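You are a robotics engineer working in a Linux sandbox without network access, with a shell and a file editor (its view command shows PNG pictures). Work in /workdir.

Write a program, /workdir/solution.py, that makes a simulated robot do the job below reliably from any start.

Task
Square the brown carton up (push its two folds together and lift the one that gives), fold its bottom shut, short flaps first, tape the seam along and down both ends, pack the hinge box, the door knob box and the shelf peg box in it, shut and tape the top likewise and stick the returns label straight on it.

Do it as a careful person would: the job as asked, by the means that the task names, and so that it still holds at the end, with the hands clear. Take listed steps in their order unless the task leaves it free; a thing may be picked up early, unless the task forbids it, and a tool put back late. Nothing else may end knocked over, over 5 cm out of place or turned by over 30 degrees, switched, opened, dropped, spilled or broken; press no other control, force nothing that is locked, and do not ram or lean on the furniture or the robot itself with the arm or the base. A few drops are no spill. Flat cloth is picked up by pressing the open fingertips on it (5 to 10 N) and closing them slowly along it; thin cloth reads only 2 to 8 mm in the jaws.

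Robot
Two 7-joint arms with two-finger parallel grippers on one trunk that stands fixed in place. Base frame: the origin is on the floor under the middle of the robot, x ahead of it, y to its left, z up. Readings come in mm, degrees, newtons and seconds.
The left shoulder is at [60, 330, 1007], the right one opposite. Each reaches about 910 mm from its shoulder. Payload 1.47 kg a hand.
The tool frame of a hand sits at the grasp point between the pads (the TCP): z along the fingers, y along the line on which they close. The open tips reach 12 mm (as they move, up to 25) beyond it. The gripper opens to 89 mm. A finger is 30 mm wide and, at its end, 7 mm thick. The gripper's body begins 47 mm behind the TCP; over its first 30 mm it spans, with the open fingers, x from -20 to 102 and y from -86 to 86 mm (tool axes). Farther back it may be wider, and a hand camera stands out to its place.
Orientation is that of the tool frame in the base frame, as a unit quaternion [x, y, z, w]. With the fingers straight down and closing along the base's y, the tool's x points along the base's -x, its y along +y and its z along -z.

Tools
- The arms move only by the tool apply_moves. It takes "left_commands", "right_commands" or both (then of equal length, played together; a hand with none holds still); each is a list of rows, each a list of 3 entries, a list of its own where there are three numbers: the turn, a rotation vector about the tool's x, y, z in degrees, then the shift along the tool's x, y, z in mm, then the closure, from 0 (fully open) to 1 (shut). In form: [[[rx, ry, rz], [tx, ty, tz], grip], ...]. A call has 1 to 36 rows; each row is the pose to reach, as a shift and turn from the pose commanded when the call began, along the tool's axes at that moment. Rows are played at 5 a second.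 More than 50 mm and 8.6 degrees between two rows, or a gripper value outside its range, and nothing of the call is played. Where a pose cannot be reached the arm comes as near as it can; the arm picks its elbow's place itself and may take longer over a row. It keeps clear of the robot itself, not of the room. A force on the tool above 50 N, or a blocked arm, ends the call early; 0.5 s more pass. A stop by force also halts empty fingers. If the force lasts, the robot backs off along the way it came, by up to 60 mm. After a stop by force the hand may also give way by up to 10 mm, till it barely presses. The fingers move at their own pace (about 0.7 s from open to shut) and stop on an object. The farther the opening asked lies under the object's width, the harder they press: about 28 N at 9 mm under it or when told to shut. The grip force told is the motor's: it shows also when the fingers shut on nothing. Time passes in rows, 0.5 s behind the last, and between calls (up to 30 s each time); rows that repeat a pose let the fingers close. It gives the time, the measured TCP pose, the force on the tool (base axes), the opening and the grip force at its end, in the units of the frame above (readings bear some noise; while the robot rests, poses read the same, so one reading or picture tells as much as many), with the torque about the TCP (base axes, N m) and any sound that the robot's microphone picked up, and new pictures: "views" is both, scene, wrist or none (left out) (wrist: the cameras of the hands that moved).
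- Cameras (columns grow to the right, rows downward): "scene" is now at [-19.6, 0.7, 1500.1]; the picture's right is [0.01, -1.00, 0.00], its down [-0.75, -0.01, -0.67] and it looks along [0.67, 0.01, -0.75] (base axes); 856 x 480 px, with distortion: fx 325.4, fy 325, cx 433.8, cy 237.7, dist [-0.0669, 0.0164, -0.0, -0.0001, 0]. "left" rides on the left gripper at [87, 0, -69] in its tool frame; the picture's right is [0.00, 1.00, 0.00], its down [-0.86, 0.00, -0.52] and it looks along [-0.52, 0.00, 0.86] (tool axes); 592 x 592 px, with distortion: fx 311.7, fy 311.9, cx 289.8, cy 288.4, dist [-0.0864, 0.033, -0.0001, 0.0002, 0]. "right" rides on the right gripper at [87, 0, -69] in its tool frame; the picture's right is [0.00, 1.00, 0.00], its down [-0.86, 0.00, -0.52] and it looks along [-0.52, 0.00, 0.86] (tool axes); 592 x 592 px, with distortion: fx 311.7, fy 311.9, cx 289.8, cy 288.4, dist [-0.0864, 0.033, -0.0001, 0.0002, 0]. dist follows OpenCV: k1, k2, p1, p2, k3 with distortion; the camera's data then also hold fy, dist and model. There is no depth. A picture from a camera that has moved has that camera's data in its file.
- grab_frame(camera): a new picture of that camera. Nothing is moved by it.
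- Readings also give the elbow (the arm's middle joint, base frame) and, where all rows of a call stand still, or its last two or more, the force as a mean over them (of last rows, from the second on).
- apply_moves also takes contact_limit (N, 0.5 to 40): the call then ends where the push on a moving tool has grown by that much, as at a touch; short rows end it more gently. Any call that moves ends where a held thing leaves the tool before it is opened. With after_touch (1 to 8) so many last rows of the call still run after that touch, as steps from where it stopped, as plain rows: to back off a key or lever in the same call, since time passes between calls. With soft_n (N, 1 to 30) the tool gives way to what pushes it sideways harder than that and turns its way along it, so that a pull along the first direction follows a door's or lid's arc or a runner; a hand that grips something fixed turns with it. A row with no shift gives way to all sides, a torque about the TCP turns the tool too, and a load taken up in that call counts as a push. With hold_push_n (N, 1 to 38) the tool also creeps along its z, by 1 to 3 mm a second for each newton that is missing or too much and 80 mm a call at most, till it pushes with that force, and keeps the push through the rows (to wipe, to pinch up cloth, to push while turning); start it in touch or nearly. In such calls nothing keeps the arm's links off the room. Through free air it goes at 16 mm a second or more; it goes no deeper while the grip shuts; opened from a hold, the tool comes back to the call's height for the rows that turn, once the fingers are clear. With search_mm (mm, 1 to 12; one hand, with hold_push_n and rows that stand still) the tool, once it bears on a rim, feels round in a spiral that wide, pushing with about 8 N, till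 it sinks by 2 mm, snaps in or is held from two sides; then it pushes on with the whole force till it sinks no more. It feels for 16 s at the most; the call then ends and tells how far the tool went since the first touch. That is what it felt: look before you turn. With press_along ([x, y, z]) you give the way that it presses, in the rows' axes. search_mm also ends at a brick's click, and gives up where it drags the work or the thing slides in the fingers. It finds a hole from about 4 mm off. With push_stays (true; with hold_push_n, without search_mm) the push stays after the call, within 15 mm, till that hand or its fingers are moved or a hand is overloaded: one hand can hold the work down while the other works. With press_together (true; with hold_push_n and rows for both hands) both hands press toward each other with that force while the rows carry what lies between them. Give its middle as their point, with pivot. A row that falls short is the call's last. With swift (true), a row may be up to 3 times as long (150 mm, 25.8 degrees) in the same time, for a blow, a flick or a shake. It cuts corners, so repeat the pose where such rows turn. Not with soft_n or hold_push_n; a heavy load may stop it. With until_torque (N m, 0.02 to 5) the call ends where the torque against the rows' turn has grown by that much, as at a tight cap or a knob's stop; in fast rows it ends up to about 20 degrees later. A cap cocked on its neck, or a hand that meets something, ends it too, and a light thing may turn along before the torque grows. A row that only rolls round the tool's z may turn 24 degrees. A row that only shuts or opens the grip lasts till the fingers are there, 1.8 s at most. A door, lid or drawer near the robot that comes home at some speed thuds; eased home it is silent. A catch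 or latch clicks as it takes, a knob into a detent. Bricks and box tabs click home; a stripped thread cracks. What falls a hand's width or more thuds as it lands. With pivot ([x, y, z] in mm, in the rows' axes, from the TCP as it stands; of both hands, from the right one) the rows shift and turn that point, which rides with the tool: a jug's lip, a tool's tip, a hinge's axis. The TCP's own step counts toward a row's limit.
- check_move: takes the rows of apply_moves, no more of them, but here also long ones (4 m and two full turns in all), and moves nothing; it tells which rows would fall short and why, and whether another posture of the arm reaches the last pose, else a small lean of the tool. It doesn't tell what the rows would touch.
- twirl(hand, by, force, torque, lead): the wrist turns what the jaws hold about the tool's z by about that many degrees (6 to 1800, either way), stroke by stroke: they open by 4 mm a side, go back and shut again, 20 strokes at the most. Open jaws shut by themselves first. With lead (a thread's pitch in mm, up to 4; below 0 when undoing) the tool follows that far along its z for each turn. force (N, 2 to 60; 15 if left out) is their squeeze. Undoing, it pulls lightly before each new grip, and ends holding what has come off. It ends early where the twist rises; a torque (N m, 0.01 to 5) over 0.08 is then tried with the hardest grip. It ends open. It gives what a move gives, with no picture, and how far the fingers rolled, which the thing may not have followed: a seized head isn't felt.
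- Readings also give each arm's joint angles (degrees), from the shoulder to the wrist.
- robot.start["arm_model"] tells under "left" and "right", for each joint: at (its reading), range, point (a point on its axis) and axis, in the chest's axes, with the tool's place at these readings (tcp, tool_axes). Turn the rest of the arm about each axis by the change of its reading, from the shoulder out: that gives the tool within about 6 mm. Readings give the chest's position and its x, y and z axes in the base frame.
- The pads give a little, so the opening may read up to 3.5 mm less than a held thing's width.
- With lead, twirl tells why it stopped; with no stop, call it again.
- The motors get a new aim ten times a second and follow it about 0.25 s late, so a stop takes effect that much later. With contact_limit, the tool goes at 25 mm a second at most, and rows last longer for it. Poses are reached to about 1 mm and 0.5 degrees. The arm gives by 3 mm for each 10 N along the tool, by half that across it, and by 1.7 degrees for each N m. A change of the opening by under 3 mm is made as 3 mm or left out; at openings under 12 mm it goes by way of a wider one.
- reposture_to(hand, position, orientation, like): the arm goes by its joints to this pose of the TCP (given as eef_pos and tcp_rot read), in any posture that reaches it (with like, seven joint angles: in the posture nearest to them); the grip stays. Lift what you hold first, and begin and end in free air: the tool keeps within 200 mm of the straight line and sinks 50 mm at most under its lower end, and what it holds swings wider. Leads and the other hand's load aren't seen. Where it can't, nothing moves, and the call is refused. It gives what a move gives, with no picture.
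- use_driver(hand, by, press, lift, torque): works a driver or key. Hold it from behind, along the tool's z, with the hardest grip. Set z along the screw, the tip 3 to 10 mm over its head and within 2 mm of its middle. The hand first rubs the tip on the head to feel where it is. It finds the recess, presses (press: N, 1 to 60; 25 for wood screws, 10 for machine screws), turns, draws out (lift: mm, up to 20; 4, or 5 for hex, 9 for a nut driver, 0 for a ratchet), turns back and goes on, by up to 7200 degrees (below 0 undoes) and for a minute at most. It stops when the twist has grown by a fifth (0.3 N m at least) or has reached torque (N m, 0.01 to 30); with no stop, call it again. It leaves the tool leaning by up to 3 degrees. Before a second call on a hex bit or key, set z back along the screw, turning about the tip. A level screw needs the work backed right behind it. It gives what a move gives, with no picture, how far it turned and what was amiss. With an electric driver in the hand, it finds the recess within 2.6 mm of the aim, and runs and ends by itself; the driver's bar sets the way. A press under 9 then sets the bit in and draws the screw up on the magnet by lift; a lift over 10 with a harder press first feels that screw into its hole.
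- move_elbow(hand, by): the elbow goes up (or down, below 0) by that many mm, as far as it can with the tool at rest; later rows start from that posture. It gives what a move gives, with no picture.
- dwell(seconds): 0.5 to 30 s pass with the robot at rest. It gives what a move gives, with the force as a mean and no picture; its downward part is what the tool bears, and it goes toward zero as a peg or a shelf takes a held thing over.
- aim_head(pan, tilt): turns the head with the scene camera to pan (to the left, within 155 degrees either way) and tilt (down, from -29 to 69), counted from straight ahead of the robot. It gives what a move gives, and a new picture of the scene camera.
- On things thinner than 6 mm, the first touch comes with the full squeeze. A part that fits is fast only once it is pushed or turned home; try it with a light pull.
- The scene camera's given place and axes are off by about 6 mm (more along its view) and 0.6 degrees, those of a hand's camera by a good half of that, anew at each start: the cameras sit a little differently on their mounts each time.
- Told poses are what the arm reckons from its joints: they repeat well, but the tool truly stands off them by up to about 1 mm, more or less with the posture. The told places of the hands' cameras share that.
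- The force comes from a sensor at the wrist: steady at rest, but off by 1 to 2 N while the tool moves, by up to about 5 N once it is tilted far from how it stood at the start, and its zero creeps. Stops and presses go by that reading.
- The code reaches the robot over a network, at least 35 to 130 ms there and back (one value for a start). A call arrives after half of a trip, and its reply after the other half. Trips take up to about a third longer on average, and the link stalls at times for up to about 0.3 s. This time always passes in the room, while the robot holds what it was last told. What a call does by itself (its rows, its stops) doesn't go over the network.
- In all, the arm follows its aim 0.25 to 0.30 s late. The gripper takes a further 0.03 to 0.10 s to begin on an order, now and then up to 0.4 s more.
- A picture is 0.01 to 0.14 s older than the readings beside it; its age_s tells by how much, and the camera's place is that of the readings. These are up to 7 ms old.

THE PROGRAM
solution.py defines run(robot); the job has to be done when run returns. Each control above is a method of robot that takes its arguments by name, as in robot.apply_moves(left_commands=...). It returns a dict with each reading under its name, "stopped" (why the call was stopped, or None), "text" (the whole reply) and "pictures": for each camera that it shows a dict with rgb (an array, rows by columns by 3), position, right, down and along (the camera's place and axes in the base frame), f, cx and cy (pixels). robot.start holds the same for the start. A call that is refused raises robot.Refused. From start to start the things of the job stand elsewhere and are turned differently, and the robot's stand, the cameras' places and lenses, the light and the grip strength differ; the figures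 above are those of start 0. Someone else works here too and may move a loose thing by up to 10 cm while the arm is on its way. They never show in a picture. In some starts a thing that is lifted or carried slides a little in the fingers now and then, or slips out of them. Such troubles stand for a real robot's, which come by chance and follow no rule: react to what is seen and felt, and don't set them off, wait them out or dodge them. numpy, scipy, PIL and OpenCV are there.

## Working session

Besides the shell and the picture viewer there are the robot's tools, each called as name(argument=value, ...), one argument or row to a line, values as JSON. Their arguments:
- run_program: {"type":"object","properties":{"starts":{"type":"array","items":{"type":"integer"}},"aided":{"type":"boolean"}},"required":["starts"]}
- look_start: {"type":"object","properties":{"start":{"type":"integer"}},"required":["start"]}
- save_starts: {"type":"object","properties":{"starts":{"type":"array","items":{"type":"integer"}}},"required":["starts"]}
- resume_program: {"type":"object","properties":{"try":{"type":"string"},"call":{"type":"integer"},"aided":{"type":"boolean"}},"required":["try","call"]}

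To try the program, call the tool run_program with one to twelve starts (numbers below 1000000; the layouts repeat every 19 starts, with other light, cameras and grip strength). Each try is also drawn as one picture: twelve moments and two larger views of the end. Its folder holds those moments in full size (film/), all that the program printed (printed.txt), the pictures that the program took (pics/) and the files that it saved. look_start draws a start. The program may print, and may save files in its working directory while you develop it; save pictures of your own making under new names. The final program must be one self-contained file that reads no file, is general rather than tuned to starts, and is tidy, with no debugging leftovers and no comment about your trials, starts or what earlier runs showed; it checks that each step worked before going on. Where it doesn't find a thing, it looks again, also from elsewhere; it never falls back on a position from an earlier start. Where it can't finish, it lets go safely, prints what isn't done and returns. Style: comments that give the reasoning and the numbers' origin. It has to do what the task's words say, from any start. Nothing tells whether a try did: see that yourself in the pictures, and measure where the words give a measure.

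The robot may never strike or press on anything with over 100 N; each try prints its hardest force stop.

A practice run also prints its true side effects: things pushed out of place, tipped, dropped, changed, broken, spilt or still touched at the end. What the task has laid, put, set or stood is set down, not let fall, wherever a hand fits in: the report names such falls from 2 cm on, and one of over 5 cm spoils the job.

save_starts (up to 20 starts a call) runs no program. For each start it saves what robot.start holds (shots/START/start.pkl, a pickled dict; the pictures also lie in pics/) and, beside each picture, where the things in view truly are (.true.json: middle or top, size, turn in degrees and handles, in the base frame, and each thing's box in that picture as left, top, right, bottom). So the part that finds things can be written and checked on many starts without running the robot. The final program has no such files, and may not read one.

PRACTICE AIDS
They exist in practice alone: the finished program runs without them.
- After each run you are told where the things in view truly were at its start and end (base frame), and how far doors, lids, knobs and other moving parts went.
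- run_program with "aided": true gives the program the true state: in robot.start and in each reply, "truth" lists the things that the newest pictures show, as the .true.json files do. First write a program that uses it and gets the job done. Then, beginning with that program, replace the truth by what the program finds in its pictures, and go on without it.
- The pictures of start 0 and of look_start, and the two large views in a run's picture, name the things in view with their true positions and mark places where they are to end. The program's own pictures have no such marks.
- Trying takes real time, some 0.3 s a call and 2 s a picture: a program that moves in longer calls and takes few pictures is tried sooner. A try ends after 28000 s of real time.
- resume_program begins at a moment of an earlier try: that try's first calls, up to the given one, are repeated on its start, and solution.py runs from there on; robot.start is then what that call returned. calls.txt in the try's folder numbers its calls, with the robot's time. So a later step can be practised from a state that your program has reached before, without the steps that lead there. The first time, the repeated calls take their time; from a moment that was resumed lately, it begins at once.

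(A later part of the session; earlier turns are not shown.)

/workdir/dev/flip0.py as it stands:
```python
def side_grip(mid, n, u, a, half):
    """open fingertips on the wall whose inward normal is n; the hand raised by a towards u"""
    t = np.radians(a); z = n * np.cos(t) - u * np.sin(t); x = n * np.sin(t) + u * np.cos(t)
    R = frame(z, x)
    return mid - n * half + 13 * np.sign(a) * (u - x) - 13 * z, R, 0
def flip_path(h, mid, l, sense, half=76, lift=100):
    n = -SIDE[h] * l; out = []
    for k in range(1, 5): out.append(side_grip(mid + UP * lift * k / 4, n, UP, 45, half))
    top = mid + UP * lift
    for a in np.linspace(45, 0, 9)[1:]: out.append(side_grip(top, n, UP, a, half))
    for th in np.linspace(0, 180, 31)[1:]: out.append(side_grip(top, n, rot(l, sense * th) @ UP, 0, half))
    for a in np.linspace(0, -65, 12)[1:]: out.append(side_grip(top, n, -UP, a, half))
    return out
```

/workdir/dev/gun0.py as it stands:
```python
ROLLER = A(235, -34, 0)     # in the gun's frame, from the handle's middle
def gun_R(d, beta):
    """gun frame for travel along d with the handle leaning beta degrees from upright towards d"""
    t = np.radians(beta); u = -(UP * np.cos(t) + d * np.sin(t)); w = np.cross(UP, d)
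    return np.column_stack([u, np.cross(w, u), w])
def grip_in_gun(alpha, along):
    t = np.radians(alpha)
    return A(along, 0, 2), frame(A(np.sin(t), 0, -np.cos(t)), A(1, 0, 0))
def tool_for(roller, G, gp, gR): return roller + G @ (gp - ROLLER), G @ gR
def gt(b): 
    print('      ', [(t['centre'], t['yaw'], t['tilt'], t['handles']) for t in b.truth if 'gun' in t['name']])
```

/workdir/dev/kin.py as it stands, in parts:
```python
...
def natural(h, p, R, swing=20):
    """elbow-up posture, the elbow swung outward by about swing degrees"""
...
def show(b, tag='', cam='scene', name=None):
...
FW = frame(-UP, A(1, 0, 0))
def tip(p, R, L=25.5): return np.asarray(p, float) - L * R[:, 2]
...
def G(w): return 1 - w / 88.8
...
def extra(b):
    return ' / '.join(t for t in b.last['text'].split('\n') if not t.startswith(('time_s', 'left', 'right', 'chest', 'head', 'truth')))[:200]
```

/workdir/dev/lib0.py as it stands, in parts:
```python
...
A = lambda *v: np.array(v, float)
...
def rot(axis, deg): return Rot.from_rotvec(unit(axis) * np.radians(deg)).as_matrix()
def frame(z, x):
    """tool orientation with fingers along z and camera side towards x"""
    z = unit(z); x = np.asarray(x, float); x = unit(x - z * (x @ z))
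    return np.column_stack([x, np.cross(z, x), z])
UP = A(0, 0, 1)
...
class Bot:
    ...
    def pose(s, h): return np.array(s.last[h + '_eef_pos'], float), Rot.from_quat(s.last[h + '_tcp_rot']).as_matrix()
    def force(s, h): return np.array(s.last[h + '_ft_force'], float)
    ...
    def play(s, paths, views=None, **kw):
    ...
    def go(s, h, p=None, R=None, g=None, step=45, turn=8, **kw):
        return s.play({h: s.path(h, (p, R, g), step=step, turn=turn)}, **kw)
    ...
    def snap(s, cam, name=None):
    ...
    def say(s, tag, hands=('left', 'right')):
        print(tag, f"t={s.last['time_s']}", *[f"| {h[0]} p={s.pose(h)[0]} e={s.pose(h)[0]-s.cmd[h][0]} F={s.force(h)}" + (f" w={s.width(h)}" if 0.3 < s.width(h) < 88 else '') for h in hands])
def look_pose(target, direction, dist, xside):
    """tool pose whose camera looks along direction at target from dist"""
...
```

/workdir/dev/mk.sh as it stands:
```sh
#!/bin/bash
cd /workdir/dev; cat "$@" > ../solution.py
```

resume_program(
  try="046_start0",
  call=341,
  aided=true,
)

```text
start 0: the program ran to its end; ended at 533 s after 49 calls; force stops 0; side effects: returns back top is still touched; returns front top is still touched; picture: runs/049_start0/film.png
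truly, at the start (base frame, mm): brown carton middle [629.0, -155.0, 722.0], turned -90.0 degrees; hinge box middle [530.0, 106.0, 738.0], turned -142.0 degrees; brown carton inside top [584.0, -155.0, 798.0], turned -90.0 degrees; door knob box middle [532.0, 223.0, 739.0], turned 119.0 degrees; shelf peg box middle [667.0, 103.0, 735.0], turned 161.0 degrees; returns label middle [791.0, 58.0, 795.0], turned -121.0 degrees; brown carton back bottom flap middle [539.0, -305.0, 731.0], turned to 0.0 degrees (shut 90.0, open 0.0); brown carton front bottom flap middle [540.0, -155.0, 722.0], turned to 0.0 degrees (shut 90.0, open 0.0); brown carton left bottom flap middle [544.0, -120.0, 728.0], turned to 0.0 degrees (shut 90.0, open 0.0); brown carton back wall middle [628.0, -305.0, 731.0], turned to 178.0 degrees (shut 90.0, open 0.0); brown carton left wall middle [629.0, -120.0, 728.0], turned to 2.0 degrees (shut 90.0, open 0.0)
truly, at the end (base frame, mm): brown carton middle [558.0, -184.0, 772.0], turned 145.0 degrees; returns label middle [791.0, 58.0, 795.0], turned -121.0 degrees; brown carton right top flap middle [542.0, -77.0, 819.0], turned to 90.1 degrees (shut 90.0, open 0.0); brown carton right wall middle [510.0, -55.0, 772.0], turned to 89.0 degrees (shut 90.0, open 0.0); brown carton back top flap middle [623.0, -88.0, 823.0], turned to 90.3 degrees (shut 90.0, open 0.0); brown carton front top flap middle [580.0, -152.0, 823.0], turned to 90.3 degrees (shut 90.0, open 0.0); brown carton left top flap middle [661.0, -163.0, 819.0], turned to 90.1 degrees (shut 90.0, open 0.0); brown carton front bottom flap middle [580.0, -152.0, 722.0], turned to 90.2 degrees (shut 90.0, open 0.0); brown carton left wall middle [692.0, -185.0, 772.0], turned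 to 89.0 degrees (shut 90.0, open 0.0); label feeder middle [813.0, 45.0, 757.0], turned -121.0 degrees; red tape gun middle [663.0, -555.0, 749.0], turned 10.0 degrees
truly, parts that move: brown carton back bottom flap turns from 90 (shut) to 0 (open) degrees: 0 at the start, 0 to 90.3 on the way, 90.3 at the end; brown carton front bottom flap turns from 90 (shut) to 0 (open) degrees: 0 at the start, 0 to 90.2 on the way, 90.2 at the end; brown carton left bottom flap turns from 90 (shut) to 0 (open) degrees: 0 at the start, 0 to 90 on the way, 89.9 at the end; brown carton back wall turns from 90 (shut) to 0 (open) degrees: 178 at the start, 91 to 178 on the way, 91 at the end; brown carton left wall turns from 90 (shut) to 0 (open) degrees: 2 at the start, 2 to 89 on the way, 89 at the end; brown carton front top flap turns from 90 (shut) to 0 (open) degrees: -49.3 at the start, -49.3 to 90.3 on the way, 90.3 at the end; brown carton right top flap turns from 90 (shut) to 0 (open) degrees: 0.5 at the start, 0.2 to 159.3 on the way, 90.1 at the end; brown carton left top flap turns from 90 (shut) to 0 (open) degrees: -1.3 at the start, -1.3 to 159.8 on the way, 90.1 at the end
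```

```bash
cd /workdir/dev; ./L 170; ./M 5 1.1 350,100,630,330
```

```text
runs/049_start0
     [1] C [594, -223, 772] y-180 t90; th=87.4; b:; t:L-1 R0 F-49 B-49; gun [663, -555, 749] y10 t0
[ 590.5 -146.1    0. ] 0.0
pinch t=480.2 | l p=[ 478.4 -140.2  887.2] e=[-0.1 -0.3  0.5] F=[-2.2  0.8  0.1] w=3.6 | r p=[ 702.5 -148.6  887.1] e=[-0.   0.  -0.3] F=[-0.1  0.7  0. ] w=3.6
[ 23.8  30.5  26.1  95.9  -4.1  46.3 -41.7] [ -1.6  45.8  25.2  68.  -13.1  68.1 -68.8]
spun t=482.4 | l p=[507.2 -55.5 887.2] e=[ 0.3 -0.8  0.5] F=[-0.1 -0.9  0.2] w=3.6 | r p=[ 675.9 -202.7  887.1] e=[ 0.5 -0.2 -0.3] F=[1.4 0.3 0.6] w=3.6
[  8.3  32.3  34.3  93.5  -4.   59.4 -88.5] [ -3.7  32.6  18.2  88.4  -7.5  55.8 -35.6]
     [2] C [546, -185, 772] y138 t90; th=87.4; b:L90 R90 B90; t:L0 R0 F-49 B-48
[ 594.9 -125.5    0. ] -42.0
left [np.float64(0.0), np.float64(0.0), np.float64(0.0), np.float64(0.0), np.float64(0.0), np.float64(0.0)] [   9.5   25.2   35.5  100.7  -17.2   56.5 -170.7]
right [np.float64(0.0), np.float64(0.0), np.float64(0.0), np.float64(0.0), np.float64(0.0), np.float64(0.0)] [ 1.1 39.8 13.2 71.8 -6.3 71.  55.6]
[  -3.    21.4   50.6   97.3  -18.1   66.4 -170. ] [ 7.8 41.2  1.9 56.4  1.1 84.3 51. ]
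phi 40 t=494.0 | l p=[528.8 -66.2 895. ] e=[-0.1 -0.1  0.6] F=[-2.8  3.   0.5] | r p=[ 662.3 -186.3  895.8] e=[ 1.4 -1.4  1.4] F=[ 1.6 -3.3  1.5]
     [3] C [546, -185, 772] y138 t90; th=87.4; b:L90 R90; t:L38 R39 F-49 B-48
phi 90 t=496.2 | l p=[548.3 -83.1 853.1] e=[ 0.9 -0.3  2.8] F=[0.  1.5 4.3] | r p=[ 643.3 -168.6  853.1] e=[ 1.  -0.4  2.8] F=[ 0.4 -1.5  4.2]
     [4] C [546, -185, 772] y138 t90; th=87.4; b:L90 R90; t:L85 R83 F-49 B-48
phi 130 t=498.4 | l p=[545.4 -81.6 820.8] e=[ 0.7 -1.2  2.5] F=[0.1 0.1 3.2] | r p=[ 644.8 -168.7  820.2] e=[-0.2  1.9  1.9] F=[-0.8  0.3  4.1]
     [5] C [546, -185, 772] y138 t90; th=87.4; b:L90 R90; t:L129 R126 F-49 B-48
phi 160 t=500.8 | l p=[534.1 -71.4 798.7] e=[ 0.6 -1.1  1. ] F=[ 0.4 -2.3  0.9] | r p=[ 656.1 -178.5  797.8] e=[-0.1  2.2  0.1] F=[-0.8  2.8  1.7]
     [6] C [546, -185, 772] y138 t90; th=87.4; b:L90 R90; t:L160 R159 F-49 B-48
phi 120 t=503.0 | l p=[546.1 -81.4 826.9] e=[-0.3  0.5  0.5] F=[0.3 0.1 0.5] | r p=[ 644.  -169.2  826.7] e=[ 0.7 -0.1  0.3] F=[0.1 0.9 1. ]
     [7] C [546, -185, 772] y138 t90; th=87.4; b:L90 R90; t:L121 R119 F-49 B-48
phi 70 t=505.1 | l p=[544.4 -80.3 865.6] e=[ 0.1 -0.4 -0.1] F=[-0.7  0.5 -0.7] | r p=[ 645.7 -171.6  865.4] e=[ 0.2 -0.5 -0.3] F=[0.3 0.3 0.1]
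     [8] C [546, -185, 772] y138 t90; th=87.4; b:L90 R90; t:L85 R84 F-49 B-48
     [9] C [546, -185, 772] y138 t90; th=87.4; b:L90 R90; t:L85 R84 F-49 B-48
[ 594.9 -125.5    0. ] -42.0
[ -20.8   37.9   67.4   82.5  -36.4   67.2 -175.1] [ -5.4 -27.1   5.6 144.6  41.1  44.9 106.8]
     [10] C [546, -185, 772] y138 t90; th=87.4; b:L90 R90; t:L85 R84 F-49 B-64; gun [663, -555, 749] y10 t0
(-25, -25) t=517.0 | l p=[601.    2.8 893.2] e=[ 0.2 -0.2 -0.3] F=[-0.2  0.9 -0.1] w=33.9 | r p=[ 499.3 -223.8  879.9] e=[-0.3 -0.  -1. ] F=[ 0.1  0.1 -0.4]
     [11] C [545, -186, 772] y138 t90; th=87.4; b:L90 R90; t:L85 R84 F-35 B-32; gun [663, -555, 749] y10 t0
(0, 0) t=519.0 | l p=[575.7 -24.1 908. ] e=[-0.   0.7 -0.5] F=[ 0.6  2.2 -1.3] w=34.5 | r p=[ 521.6 -200.   895.1] e=[ 0.2 -0.4 -0.8] F=[-0.6 -1.9  0.1]
     [12] C [549, -184, 772] y140 t90; th=87.4; b:L90 R90; t:L85 R84 F-2 B-1; gun [663, -555, 749] y10 t0
(15, 15) t=521.0 | l p=[566.8 -34.7 907.8] e=[1.  1.1 0.7] F=[ 1.5  3.  -0.4] w=34.5 | r p=[ 532.4 -188.7  895.7] e=[ 0.2 -1.  -1.1] F=[-1.7 -2.8  0.2]
     [13] C [551, -185, 772] y141 t90; th=88; b:L90 R90; t:L85 R85 F12 B10; gun [663, -555, 749] y10 t0
(40, 45) t=523.0 | l p=[552.1 -52.4 899. ] e=[ 1.2 -0.   2.5] F=[1.1 1.7 2.8] w=34.5 | r p=[ 552.5 -165.5  884.2] e=[ 0.1 -0.3  0.5] F=[-2.1 -1.4  1.2]
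     [14] C [556, -184, 772] y144 t90; th=89; b:L90 R90; t:L87 R86 F40 B34; gun [663, -555, 749] y10 t0
(45, 90) t=525.0 | l p=[549.5 -54.8 895.7] e=[1.1 0.4 2.5] F=[2.  1.5 2.7] w=34.5 | r p=[ 564.6 -150.8  857.2] e=[-0.   0.8  3.9] F=[-4.2 -1.2  7.7]
     [15] C [558, -184, 772] y145 t90; th=89; b:L90 R90; t:L89 R89 F85 B39; gun [663, -555, 749] y10 t0
(70, 94) t=526.9 | l p=[539.9 -67.3 877.3] e=[ 0.9 -1.7  4.4] F=[1.3 0.5 4.7] w=34.5 | r p=[ 564.9 -150.7  854.9] e=[-0.1  0.5  4.5] F=[-3.9 -0.7  7.9]
     [16] C [558, -184, 772] y145 t90; th=89; b:L90 R90; t:L90 R90 F89 B63; gun [663, -555, 749] y10 t0
(90, 94) t=528.9 | l p=[535.8 -71.2 857.5] e=[-0.4 -2.5  4. ] F=[ 0.9 -0.9  4.7] w=33.9 | r p=[ 564.9 -150.6  854.6] e=[-0.1  0.6  4.2] F=[-3.3 -0.6  7.5]
     [17] C [558, -184, 772] y145 t90; th=89; b:L90 R90; t:L90 R90 F89 B84; gun [663, -555, 749] y10 t0
(97, 94) t=530.9 | l p=[535.5 -71.2 851.9] e=[-0.9 -2.7  5.3] F=[-0.4 -0.2  5.8] w=33.9 | r p=[ 564.9 -150.6  854.4] e=[-0.1  0.6  4. ] F=[-2.7 -0.4  6.3]
     [18] C [558, -184, 772] y145 t90; th=89; b:L90 R90; t:L90 R90 F90 B90; gun [663, -555, 749] y10 t0
held t=533.3 | l p=[535.7 -71.4 851.1] e=[-0.7 -2.9 14.5] F=[-5.6  6.4 21.9] w=35.7 | r p=[ 524.5 -196.1  950.2] e=[-0.4 -0.3 -0.2] F=[ 0.1  0.4 -0.1]
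     [19] C [558, -184, 772] y145 t90; th=89; b:L90 R90; t:L90 R90 F90 B90; gun [663, -555, 749] y10 t0
```

View /workdir/v/a.png

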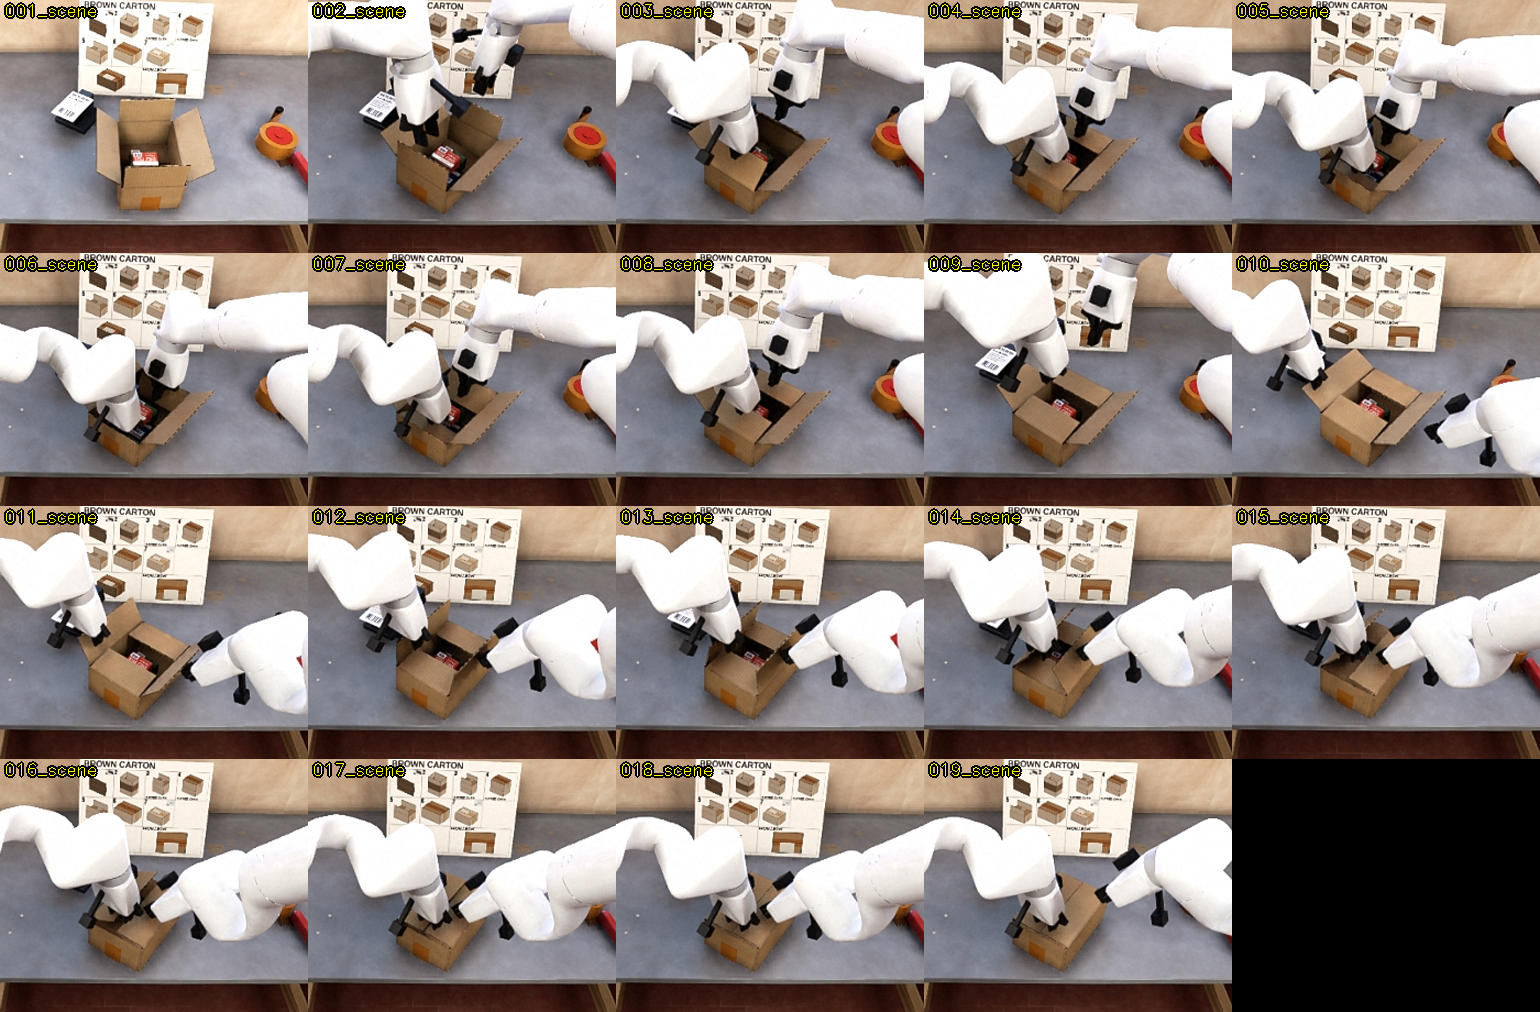

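```bash
cd /workdir/dev; tail -2 ../runs/049_start0/calls.txt; cat > e29.py <<'E'
def where(b):
    T = {t['name']: t for t in b.truth}; t = T['brown carton']; yaw = t['yaw'] + 180
    e = rot(UP, yaw) @ A(1, 0, 0); l = np.cross(UP, e); th = np.radians(89)
    c = A(*t['centre']) + 77 * (l * np.sin(th) - e * np.cos(th)); c[2] = 0
    return c, (yaw + 180) % 360 - 180, e, l
def run(robot):
    b = Bot(robot); b.grip['left'] = G(34)
    b.go('left', b.cmd['left'][0] - A(0, 0, 9)); b.say('hold'); show(b)
    c, yaw, e, l = where(b); c[2] = 825; d = -e; print(c, yaw)
    b.go('right', b.cmd['right'][0] + A(0, -80, 100)); b.repost('right', A(560, -480, 1050), FW)
    Gm = rot(UP, 10); H = A(573, -589, 749)
    gp, gR = grip_in_gun(47, 35)
    p0, R0 = H + Gm @ gp, Gm @ gR
    b.go('right', p0 + A(0, 0, 150), R0)
    b.go('right', p0 + A(0, 0, 20), g=.4); b.go('right', p0 - A(0, 0, 6), step=2, contact_limit=2)
    b.go('right', g=1); b.go('right'); b.say('grip', ['right'])
    gp = Gm.T @ (b.pose('right')[0] - H); print(gp)
    b.go('right', p0 + A(0, 0, 50), step=8); b.go('right', p0 + A(0, 0, 280), step=25)
    at = lambda s, z, beta: (*tool_for(c + e * s + UP * z, gun_R(d, beta), gp, gR), 1)
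    def rep(tag, pic=True):
        B = np.column_stack([e, l, UP])
        print(tag, 'F', b.force('right') @ B, 'err', (b.pose('right')[0] - b.cmd['right'][0]) @ B, 'FL', b.force('left') @ B, 'q', b.q('right'), extra(b))
        if pic: show(b)
    b.go('right', *at(190, 90, 30), step=20, turn=5); b.go('right', *at(150, 20, 15), step=20, turn=4)
    b.go('right', *at(140, -55, 8), step=15); rep('out')
    b.go('right', *at(116, -55, 8), step=4); rep('press', 0)
    b.go('right', *at(116, -3, 8), step=6); rep('z 0', 0)
    b.play({'right': [at(113 + 3 * np.cos(t), -3 + 6 * np.sin(t), 8 + 5 * t) for t in np.linspace(0, np.pi / 2, 8)]}); rep('edge', 0)
    b.go('right', *at(90, 3, 20), step=6); b.go('right', *at(50, 3, 25), step=6); rep('s 50')
    try: b.go('left', b.cmd['left'][0] - 10 * e + 20 * l + A(0, 0, 70))
    except SystemExit: pass
    R = frame(-l - UP * .9, UP); p = tip(c + l * 58 - 30 * e + UP * 9, R)
    b.go('left', p + 90 * l + UP * 170, g=1); b.repost('left', p + 90 * l + UP * 170, R); b.go('left', p + UP * 20); b.go('left', p - UP * 10, step=8); rep('anchor'); print(b.q('left'))
    for s, be in ((0, 30), (-50, 40), (-100, 45), (-114, 48)):
        b.go('right', *at(s, 4, be), step=6); rep(f's {s}', s == -50)
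    b.play({'right': [at(-114 - 17 * np.sin(t), -6 + 11 * np.cos(t), 48 + 3 * t) for t in np.linspace(0, np.pi / 2, 8)]}); rep('edge', 0)
    b.go('right', *at(-131, -15, 52), step=5); b.go('right', *at(-122, -17, 52), step=5); rep('press', 0)
    b.go('right', *at(-122, -55, 52), step=5); rep('z -55')
    b.go('right', *at(-150, -55, 52), step=5); rep('off', 0)
    b.go('right', *at(-200, -40, 52), step=10); rep('off')
    b.go('right', *at(-235, 0, 52), step=10); rep('off')
    b.go('right', *at(-235, 80, 45), step=15); rep('off')
    b.go('left', b.cmd['left'][0] + A(0, 60, 140))
    p, R = H + Gm @ gp, Gm @ gR
    b.go('right', p + A(0, 0, 280), R, step=25, turn=6)
    b.go('right', p + A(0, 0, 30), step=25); b.go('right', p - A(0, 0, 5), step=3, contact_limit=3)
    b.go('right', g=.4); b.go('right', p + A(0, 0, 280), g=.4); show(b)
    for k, (s, dd) in enumerate(((-112, e - .8 * UP), (112, -e * .45 - UP))):
        p, R = look_pose(c + s * e - UP * 20, dd, 260, UP if k == 0 else e); b.repost('left' if k == 0 else 'right', p, R); b.snap('left' if k == 0 else 'right')
E
./mk.sh lib0.py kin.py gun0.py flip0.py e29.py
```

```text
389 533.3 s apply_moves
390 533.4 s grab_frame
```

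resume_program(
  try="049_start0",
  call=390,
  aided=true,
)

```text
start 0: the program crashed; ended at 579 s after 24 calls; force stops 0; side effects: returns gun is still touched; picture: runs/050_start0/film.png
truly, at the start (base frame, mm): brown carton middle [629.0, -155.0, 722.0], turned -90.0 degrees; hinge box middle [530.0, 106.0, 738.0], turned -142.0 degrees; brown carton inside top [584.0, -155.0, 798.0], turned -90.0 degrees; door knob box middle [532.0, 223.0, 739.0], turned 119.0 degrees; shelf peg box middle [667.0, 103.0, 735.0], turned 161.0 degrees; returns label middle [791.0, 58.0, 795.0], turned -121.0 degrees; brown carton back bottom flap middle [539.0, -305.0, 731.0], turned to 0.0 degrees (shut 90.0, open 0.0); brown carton front bottom flap middle [540.0, -155.0, 722.0], turned to 0.0 degrees (shut 90.0, open 0.0); brown carton left bottom flap middle [544.0, -120.0, 728.0], turned to 0.0 degrees (shut 90.0, open 0.0); brown carton back wall middle [628.0, -305.0, 731.0], turned to 178.0 degrees (shut 90.0, open 0.0); brown carton left wall middle [629.0, -120.0, 728.0], turned to 2.0 degrees (shut 90.0, open 0.0)
truly, at the end (base frame, mm): brown carton middle [557.0, -184.0, 772.0], turned 144.0 degrees; returns label middle [791.0, 58.0, 795.0], turned -121.0 degrees; red tape gun middle [634.0, -142.0, 985.0], turned -35.0 degrees; brown carton back top flap middle [622.0, -88.0, 823.0], turned to 90.3 degrees (shut 90.0, open 0.0); brown carton front top flap middle [579.0, -153.0, 823.0], turned to 90.3 degrees (shut 90.0, open 0.0); brown carton right top flap middle [541.0, -77.0, 819.0], turned to 90.0 degrees (shut 90.0, open 0.0); brown carton back wall middle [644.0, -57.0, 772.0], turned to 91.0 degrees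 (shut 90.0, open 0.0); brown carton right wall middle [510.0, -55.0, 772.0], turned to 89.0 degrees (shut 90.0, open 0.0); label feeder middle [813.0, 45.0, 757.0], turned -121.0 degrees
truly, parts that move: brown carton back bottom flap turns from 90 (shut) to 0 (open) degrees: 0 at the start, 0 to 90.3 on the way, 90.2 at the end; brown carton front bottom flap turns from 90 (shut) to 0 (open) degrees: 0 at the start, 0 to 0 on the way, 0 at the end; brown carton left bottom flap turns from 90 (shut) to 0 (open) degrees: 0 at the start, 0 to 90 on the way, 89.7 at the end; brown carton back wall turns from 90 (shut) to 0 (open) degrees: 178 at the start, 91 to 178 on the way, 91 at the end; brown carton left wall turns from 90 (shut) to 0 (open) degrees: 2 at the start, 2 to 89 on the way, 89 at the end; brown carton front top flap turns from 90 (shut) to 0 (open) degrees: -49.3 at the start, -49.3 to 90.5 on the way, 90.3 at the end; brown carton right top flap turns from 90 (shut) to 0 (open) degrees: 0.5 at the start, 0.2 to 159.3 on the way, 90 at the end; brown carton left top flap turns from 90 (shut) to 0 (open) degrees: -1.3 at the start, -1.3 to 159.8 on the way, 90 at the end
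Traceback (most recent call last):
  File "solution.py", line 241, in run
    b.go('left', p + 90 * l + UP * 170, g=1); b.repost('left', p + 90 * l + UP * 170, R); b.go('left', p + UP * 20); b.go('left', p - UP * 10, step=8); rep('anchor'); print(b.q('left'))
                                              ~~~~~~~~^^^^^^^^^^^^^^^^^^^^^^^^^^^^^^^^^^
  File "solution.py", line 134, in _repost
    s.last = s.r.reposture_to(hand=h, position=[float(v) for v in p], orientation=Rot.from_matrix(R).as_quat().tolist(), like=[float(v) for v in like])
             ~~~~~~~~~~~~~~~~^^^^^^^^^^^^^^^^^^^^^^^^^^^^^^^^^^^^^^^^^^^^^^^^^^^^^^^^^^^^^^^^^^^^^^^^^^^^^^^^^^^^^^^^^^^^^^^^^^^^^^^^^^^^^^^^^^^^^^^^^^
Refused: it found no way there; nothing moved
```

```bash
cd /workdir/dev; ./L 170; ./M 4 1.1 330,90,690,390 "0*.png"
```

```text
runs/050_start0
hold t=534.3 | l p=[535.4 -71.7 850.5] e=[-0.2 -0.4  8.5] F=[-9.6 11.6 34.9] w=37.2 | r p=[ 524.1 -196.   950.4] e=[-0.3  0.1  0.2] F=[ 0.2  0.5 -0.1]
     [1] C [558, -184, 772] y145 t90; th=89; b:L90 R90; t:L91 R91 F90 B90; gun [663, -555, 749] y10 t0
[ 601.1 -120.2  825. ] -35.0
STOP stopped in row 13 (right hand): the force on the tool changed by as much as was asked; the
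grip t=549.0 | r p=[ 608.  -584.4  749.1] e=[-0.3 -1.   0.8] F=[-0.7 -0.3  2.9] w=21.9
[35.3 -1.5  0.1]
out F [-0.1  0.2 -4.2] err [ 1.5 -0.1 -0. ] FL [-1.8  2.3  6.5] q [-30.9  26.4  42.7 104.4  25.9  24.  104.6] 
     [2] C [558, -184, 772] y145 t90; th=89; b:L90 R90; t:L90 R90 F88 B88; gun [740, -219, 914] y-32 t90
press F [ 4.1  0.4 -4.2] err [ 3.9 -1.   1.6] FL [-1.8  2.3  6.5] q [-32.2  22.9  45.2 109.7  28.9  20.2 102.7] heard: rip
z 0 F [ 4.4  0.  -4.4] err [ 3.8 -1.4  0.8] FL [-2.2  2.4  6.8] q [-32.2  18.   44.1 106.1  28.6  27.5 106.5] heard: snap, rip, rip
edge F [ 2.9  0.2 -0.3] err [ 3.7 -0.4  3.1] FL [-1.6  2.3  6.3] q [-33.2  11.   47.8 114.7  34.   18.8 101. ] heard: rip
s 50 F [1.3 0.1 6.4] err [2.6 1.3 9. ] FL [-1.6  0.5  3.5] q [-29.6  -4.7  55.  129.5  55.5   6.2  88.8] heard: rip
     [3] C [557, -184, 772] y144 t90; th=89; b:L90 R90; t:L90 R90 F90 B90; gun [634, -143, 985] y-35 t90
IK residual left 47.54074638384995
REFUSED it found no way there; nothing moved
```

View /workdir/v/a.png

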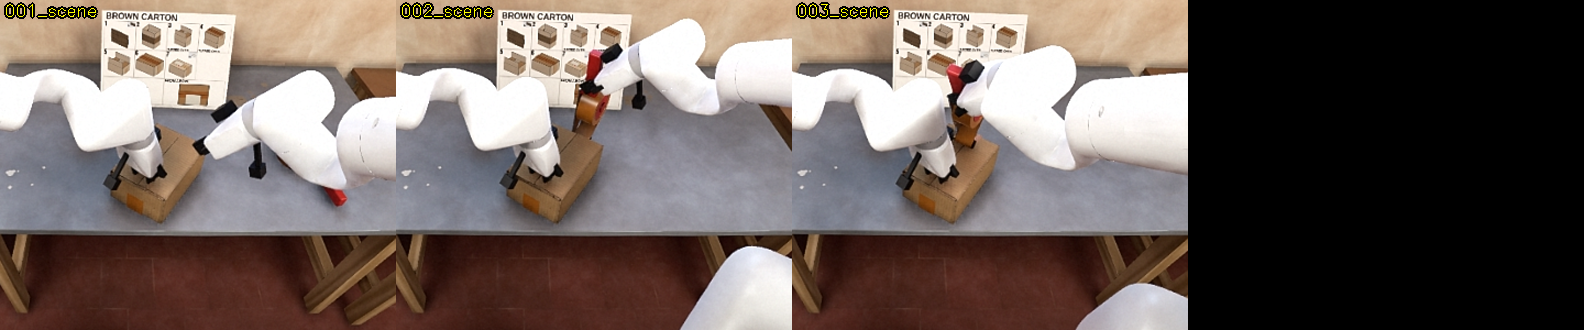

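```bash
cd /workdir/dev; tail -5 ../runs/050_start0/calls.txt; cat > e30.py <<'E'
def run(robot):
    b = Bot(robot); b.grip['left'] = 1
    c, yaw = A(601.1, -120.2, 825), -35
    e = rot(UP, yaw) @ A(1, 0, 0); l = np.cross(UP, e); d = -e
    Gm = rot(UP, 10); H = A(573, -589, 749)
    gp, gR = A(35.3, -1.5, .1), grip_in_gun(47, 35)[1]
    p0, R0 = H + Gm @ gp, Gm @ gR
    at = lambda s, z, beta: (*tool_for(c + e * s + UP * z, gun_R(d, beta), gp, gR), 1)
    b.cmd['right'] = at(50, 3, 25)[:2]
    def rep(tag, pic=True):
        B = np.column_stack([e, l, UP])
        print(tag, 'F', b.force('right') @ B, 'err', (b.pose('right')[0] - b.cmd['right'][0]) @ B, 'FL', b.force('left') @ B, 'q', b.q('right'), extra(b))
        if pic: show(b)
    R = frame(-l - UP * 1.1 + .3 * e, -e); p = tip(c + l * 58 - 30 * e + UP * 5, R)
    print(natural('left', p + UP * 60, R), b.q('left'))
    b.go('left', p + UP * 60 + 20 * l, R); b.go('left', p + UP * 20); b.go('left', p - UP * 10, step=8); rep('anchor'); print(b.q('left'))
    for s, be in ((0, 30), (-50, 40), (-100, 45), (-114, 48)):
        b.go('right', *at(s, 4, be), step=6); rep(f's {s}', s == -50)
    b.play({'right': [at(-114 - 17 * np.sin(t), -6 + 11 * np.cos(t), 48 + 3 * t) for t in np.linspace(0, np.pi / 2, 8)]}); rep('edge', 0)
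    b.go('right', *at(-131, -15, 52), step=5); b.go('right', *at(-122, -17, 52), step=5); rep('press', 0)
    b.go('right', *at(-122, -55, 52), step=5); rep('z -55')
    b.go('right', *at(-150, -55, 52), step=5); rep('off', 0)
    b.go('right', *at(-200, -40, 52), step=10); rep('off')
    b.go('right', *at(-235, 0, 52), step=10); rep('off')
    b.go('right', *at(-235, 80, 45), step=15); rep('off')
    b.go('left', b.cmd['left'][0] + A(-60, 60, 120))
    p, R = H + Gm @ gp, Gm @ gR
    b.go('right', p + A(0, 0, 280), R, step=25, turn=6)
    b.go('right', p + A(0, 0, 30), step=25); b.go('right', p - A(0, 0, 5), step=3, contact_limit=3)
    b.go('right', g=.4); b.go('right', p + A(0, 0, 280), g=.4); show(b)
    p, R = look_pose(c + 112 * e - UP * 20, -e * .45 - UP, 220, e); print(natural('right', p, R)); b.go('right', p, R, 0); b.snap('right')
E
./mk.sh lib0.py kin.py gun0.py flip0.py e30.py
```

```text
409 573.3 s apply_moves
410 576.0 s apply_moves
411 576.1 s grab_frame
412 577.3 s apply_moves
413 579.1 s apply_moves
```

resume_program(
  try="050_start0",
  call=413,
  aided=true,
)

```text
start 0: the program ran to its end; ended at 620 s after 24 calls; force stops 0; side effects: returns gun is still touched; picture: runs/051_start0/film.png
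truly, at the start (base frame, mm): brown carton middle [629.0, -155.0, 722.0], turned -90.0 degrees; hinge box middle [530.0, 106.0, 738.0], turned -142.0 degrees; brown carton inside top [584.0, -155.0, 798.0], turned -90.0 degrees; door knob box middle [532.0, 223.0, 739.0], turned 119.0 degrees; shelf peg box middle [667.0, 103.0, 735.0], turned 161.0 degrees; returns label middle [791.0, 58.0, 795.0], turned -121.0 degrees; brown carton back bottom flap middle [539.0, -305.0, 731.0], turned to 0.0 degrees (shut 90.0, open 0.0); brown carton front bottom flap middle [540.0, -155.0, 722.0], turned to 0.0 degrees (shut 90.0, open 0.0); brown carton left bottom flap middle [544.0, -120.0, 728.0], turned to 0.0 degrees (shut 90.0, open 0.0); brown carton back wall middle [628.0, -305.0, 731.0], turned to 178.0 degrees (shut 90.0, open 0.0); brown carton left wall middle [629.0, -120.0, 728.0], turned to 2.0 degrees (shut 90.0, open 0.0)
truly, at the end (base frame, mm): brown carton middle [557.0, -184.0, 772.0], turned 144.0 degrees; returns label middle [791.0, 58.0, 795.0], turned -121.0 degrees; red tape gun middle [664.0, -557.0, 1021.0], turned 9.0 degrees; brown carton right top flap middle [541.0, -78.0, 819.0], turned to 90.0 degrees (shut 90.0, open 0.0); brown carton back top flap middle [622.0, -89.0, 823.0], turned to 90.3 degrees (shut 90.0, open 0.0); brown carton right wall middle [510.0, -56.0, 772.0], turned to 89.0 degrees (shut 90.0, open 0.0); brown carton back wall middle [645.0, -58.0, 772.0], turned to 91.0 degrees (shut 90.0, open 0.0); brown carton front top flap middle [579.0, -153.0, 823.0], turned to 90.3 degrees (shut 90.0, open 0.0); brown carton left top flap middle [661.0, -164.0, 819.0], turned to 90.0 degrees (shut 90.0, open 0.0);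 brown carton left wall middle [692.0, -186.0, 772.0], turned to 89.0 degrees (shut 90.0, open 0.0); label feeder middle [813.0, 45.0, 757.0], turned -121.0 degrees
truly, parts that move: brown carton back bottom flap turns from 90 (shut) to 0 (open) degrees: 0 at the start, 0 to 0 on the way, 0 at the end; brown carton front bottom flap turns from 90 (shut) to 0 (open) degrees: 0 at the start, 0 to 90.2 on the way, 90 at the end; brown carton left bottom flap turns from 90 (shut) to 0 (open) degrees: 0 at the start, 0 to 0 on the way, 0 at the end; brown carton back wall turns from 90 (shut) to 0 (open) degrees: 178 at the start, 91 to 178 on the way, 91 at the end; brown carton left wall turns from 90 (shut) to 0 (open) degrees: 2 at the start, 2 to 89 on the way, 89 at the end; brown carton right top flap turns from 90 (shut) to 0 (open) degrees: 90.1 at the start, 89.6 to 93.8 on the way, 90 at the end; brown carton right wall turns from 90 (shut) to 0 (open) degrees: 89 at the start, 89 to 89 on the way, 89 at the end; brown carton back top flap turns from 90 (shut) to 0 (open) degrees: 90.3 at the start, 88 to 90.5 on the way, 90.3 at the end
```

```bash
cd /workdir/dev; ./L 170; ./M 4 1.1 330,90,690,390 "0*scene.png"; cd $(ls -dt ../runs/* | head -1); cp *right.png ../../v/b.png
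```

```text
runs/051_start0
(array([ 10. ,  41.8,  15.8,  77.5,  37.2,  64.3, 153.8]), np.float64(0.005862024045493022)) [ -13.7   50.1   71.8   66.3  -48.2   77.1 -175.3]
anchor F [0.4 0.3 7.3] err [1.5 1.1 8.9] FL [-5.   0.9 11.6] q [-29.4  -4.7  54.8 129.5  56.2   6.3  88.1] 
     [1] C [557, -184, 772] y144 t90; th=89; b:F90; t:L90 R90 F90 B90; gun [634, -143, 985] y-35 t90
[ -22.3   76.7   74.4   79.8  -31.7   56.7 -174.1]
s 0 F [0.5 0.6 5.5] err [0.2 1.9 6.9] FL [-5.3  1.2 11.6] q [-24.9 -12.5  60.7 135.8  69.5  -1.1  83. ] heard: rip, rip
s -50 F [0.7 0.1 2.6] err [0.3 1.  5.9] FL [-4.1  0.9 11. ] q [ -8.9  -6.7  64.5 140.8  76.  -26.5  79.8] heard: rip, rip
     [2] C [557, -184, 772] y144 t90; th=89; b:F90; t:L90 R90 F90 B90; gun [519, -62, 975] y-35 t90
s -100 F [0.7 0.2 2.6] err [0.8 0.6 5.2] FL [-5.1  0.8 11.8] q [ -0.1   7.8  71.4 139.1  79.2 -50.8  76.3] heard: rip, rip
s -114 F [0.4 0.  3.5] err [0.4 0.5 4.2] FL [-4.8  0.9 11.6] q [  8.9  16.1  68.  138.1  76.9 -62.6  76.5] 
edge F [ 0.   0.3 -4.2] err [0.7 1.6 0.1] FL [-4.9  1.2 11.8] q [ 20.7  26.2  61.7 136.8  73.3 -74.6  79.4] 
press F [-3.9  0.2 -3.5] err [-1.6  1.6  0.1] FL [-4.   0.8 11.5] q [ 18.8  26.   61.5 138.3  71.5 -72.5  81.5] heard: rip
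z -55 F [-3.9  0.2 -2.9] err [-1.7  1.7  0.6] FL [-3.3  0.7 11.2] q [ 23.3  33.3  55.8 139.2  65.3 -77.5  86.8] heard: rip, snap, rip
     [3] C [557, -184, 772] y144 t90; th=89; b:F90; t:L90 R90 F90 B90; gun [435, -2, 893] y-34 t90
off F [ 0.2  0.1 -4.2] err [1.4 1.3 0. ] FL [-3.5  0.6 11.3] q [ 30.1  34.1  53.2 136.9  68.6 -79.5  87. ] 
off F [-0.1  0.2 -4.3] err [ 1.7  1.6 -0.2] FL [-2.9  0.9 11.1] q [ 40.8  32.7  50.4 131.4  76.7 -79.9  85.1] 
     [4] C [557, -184, 772] y144 t90; th=89; b:F90; t:L90 R90 F90 B90; gun [374, 40, 909] y-34 t90
off F [-0.3  0.3 -4.2] err [1.  1.5 0.8] FL [-3.2  0.7 11.3] q [ 46.5  28.5  50.5 125.   85.  -79.7  78. ] heard: snap
     [5] C [557, -184, 772] y144 t90; th=89; b:F90; t:L90 R90 F90 B90; gun [345, 60, 949] y-34 t90
off F [-0.   0.2 -4.1] err [0.7 1.1 0.2] FL [-3.6  0.6 11.5] q [ 34.3  10.   57.4 117.7 102.3 -65.5  58.9] 
     [6] C [557, -184, 772] y144 t90; th=89; b:F90; t:L90 R90 F90 B90; gun [358, 51, 1038] y-34 t90
SHORT right [ -0.7   0.3 240.8] 0.6865368050969135 [ 106.6  -87.1  -56.2   86.8   87.5  -76.9 -175.3] time_s: 619.4
left_eef_pos: [555.0, 21.1, 957.9]
left_tcp_rot: [0.246, 0.897, -0.367, -0.018]
left_ft_force: [-1.1, 0.8, -0.2]
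left_moment: [-0.1, -0.12, 0.13]
left_width: 0.0
left_grasp_force: 22.4
left_joint angles: [-41.4, 66.3, 87.1, 98.9, -28.3, 60.5, -167.6]
left_elbow: [296.9, 469.2, 1122.1]
cp: cannot stat '*right.png': No such file or directory
```

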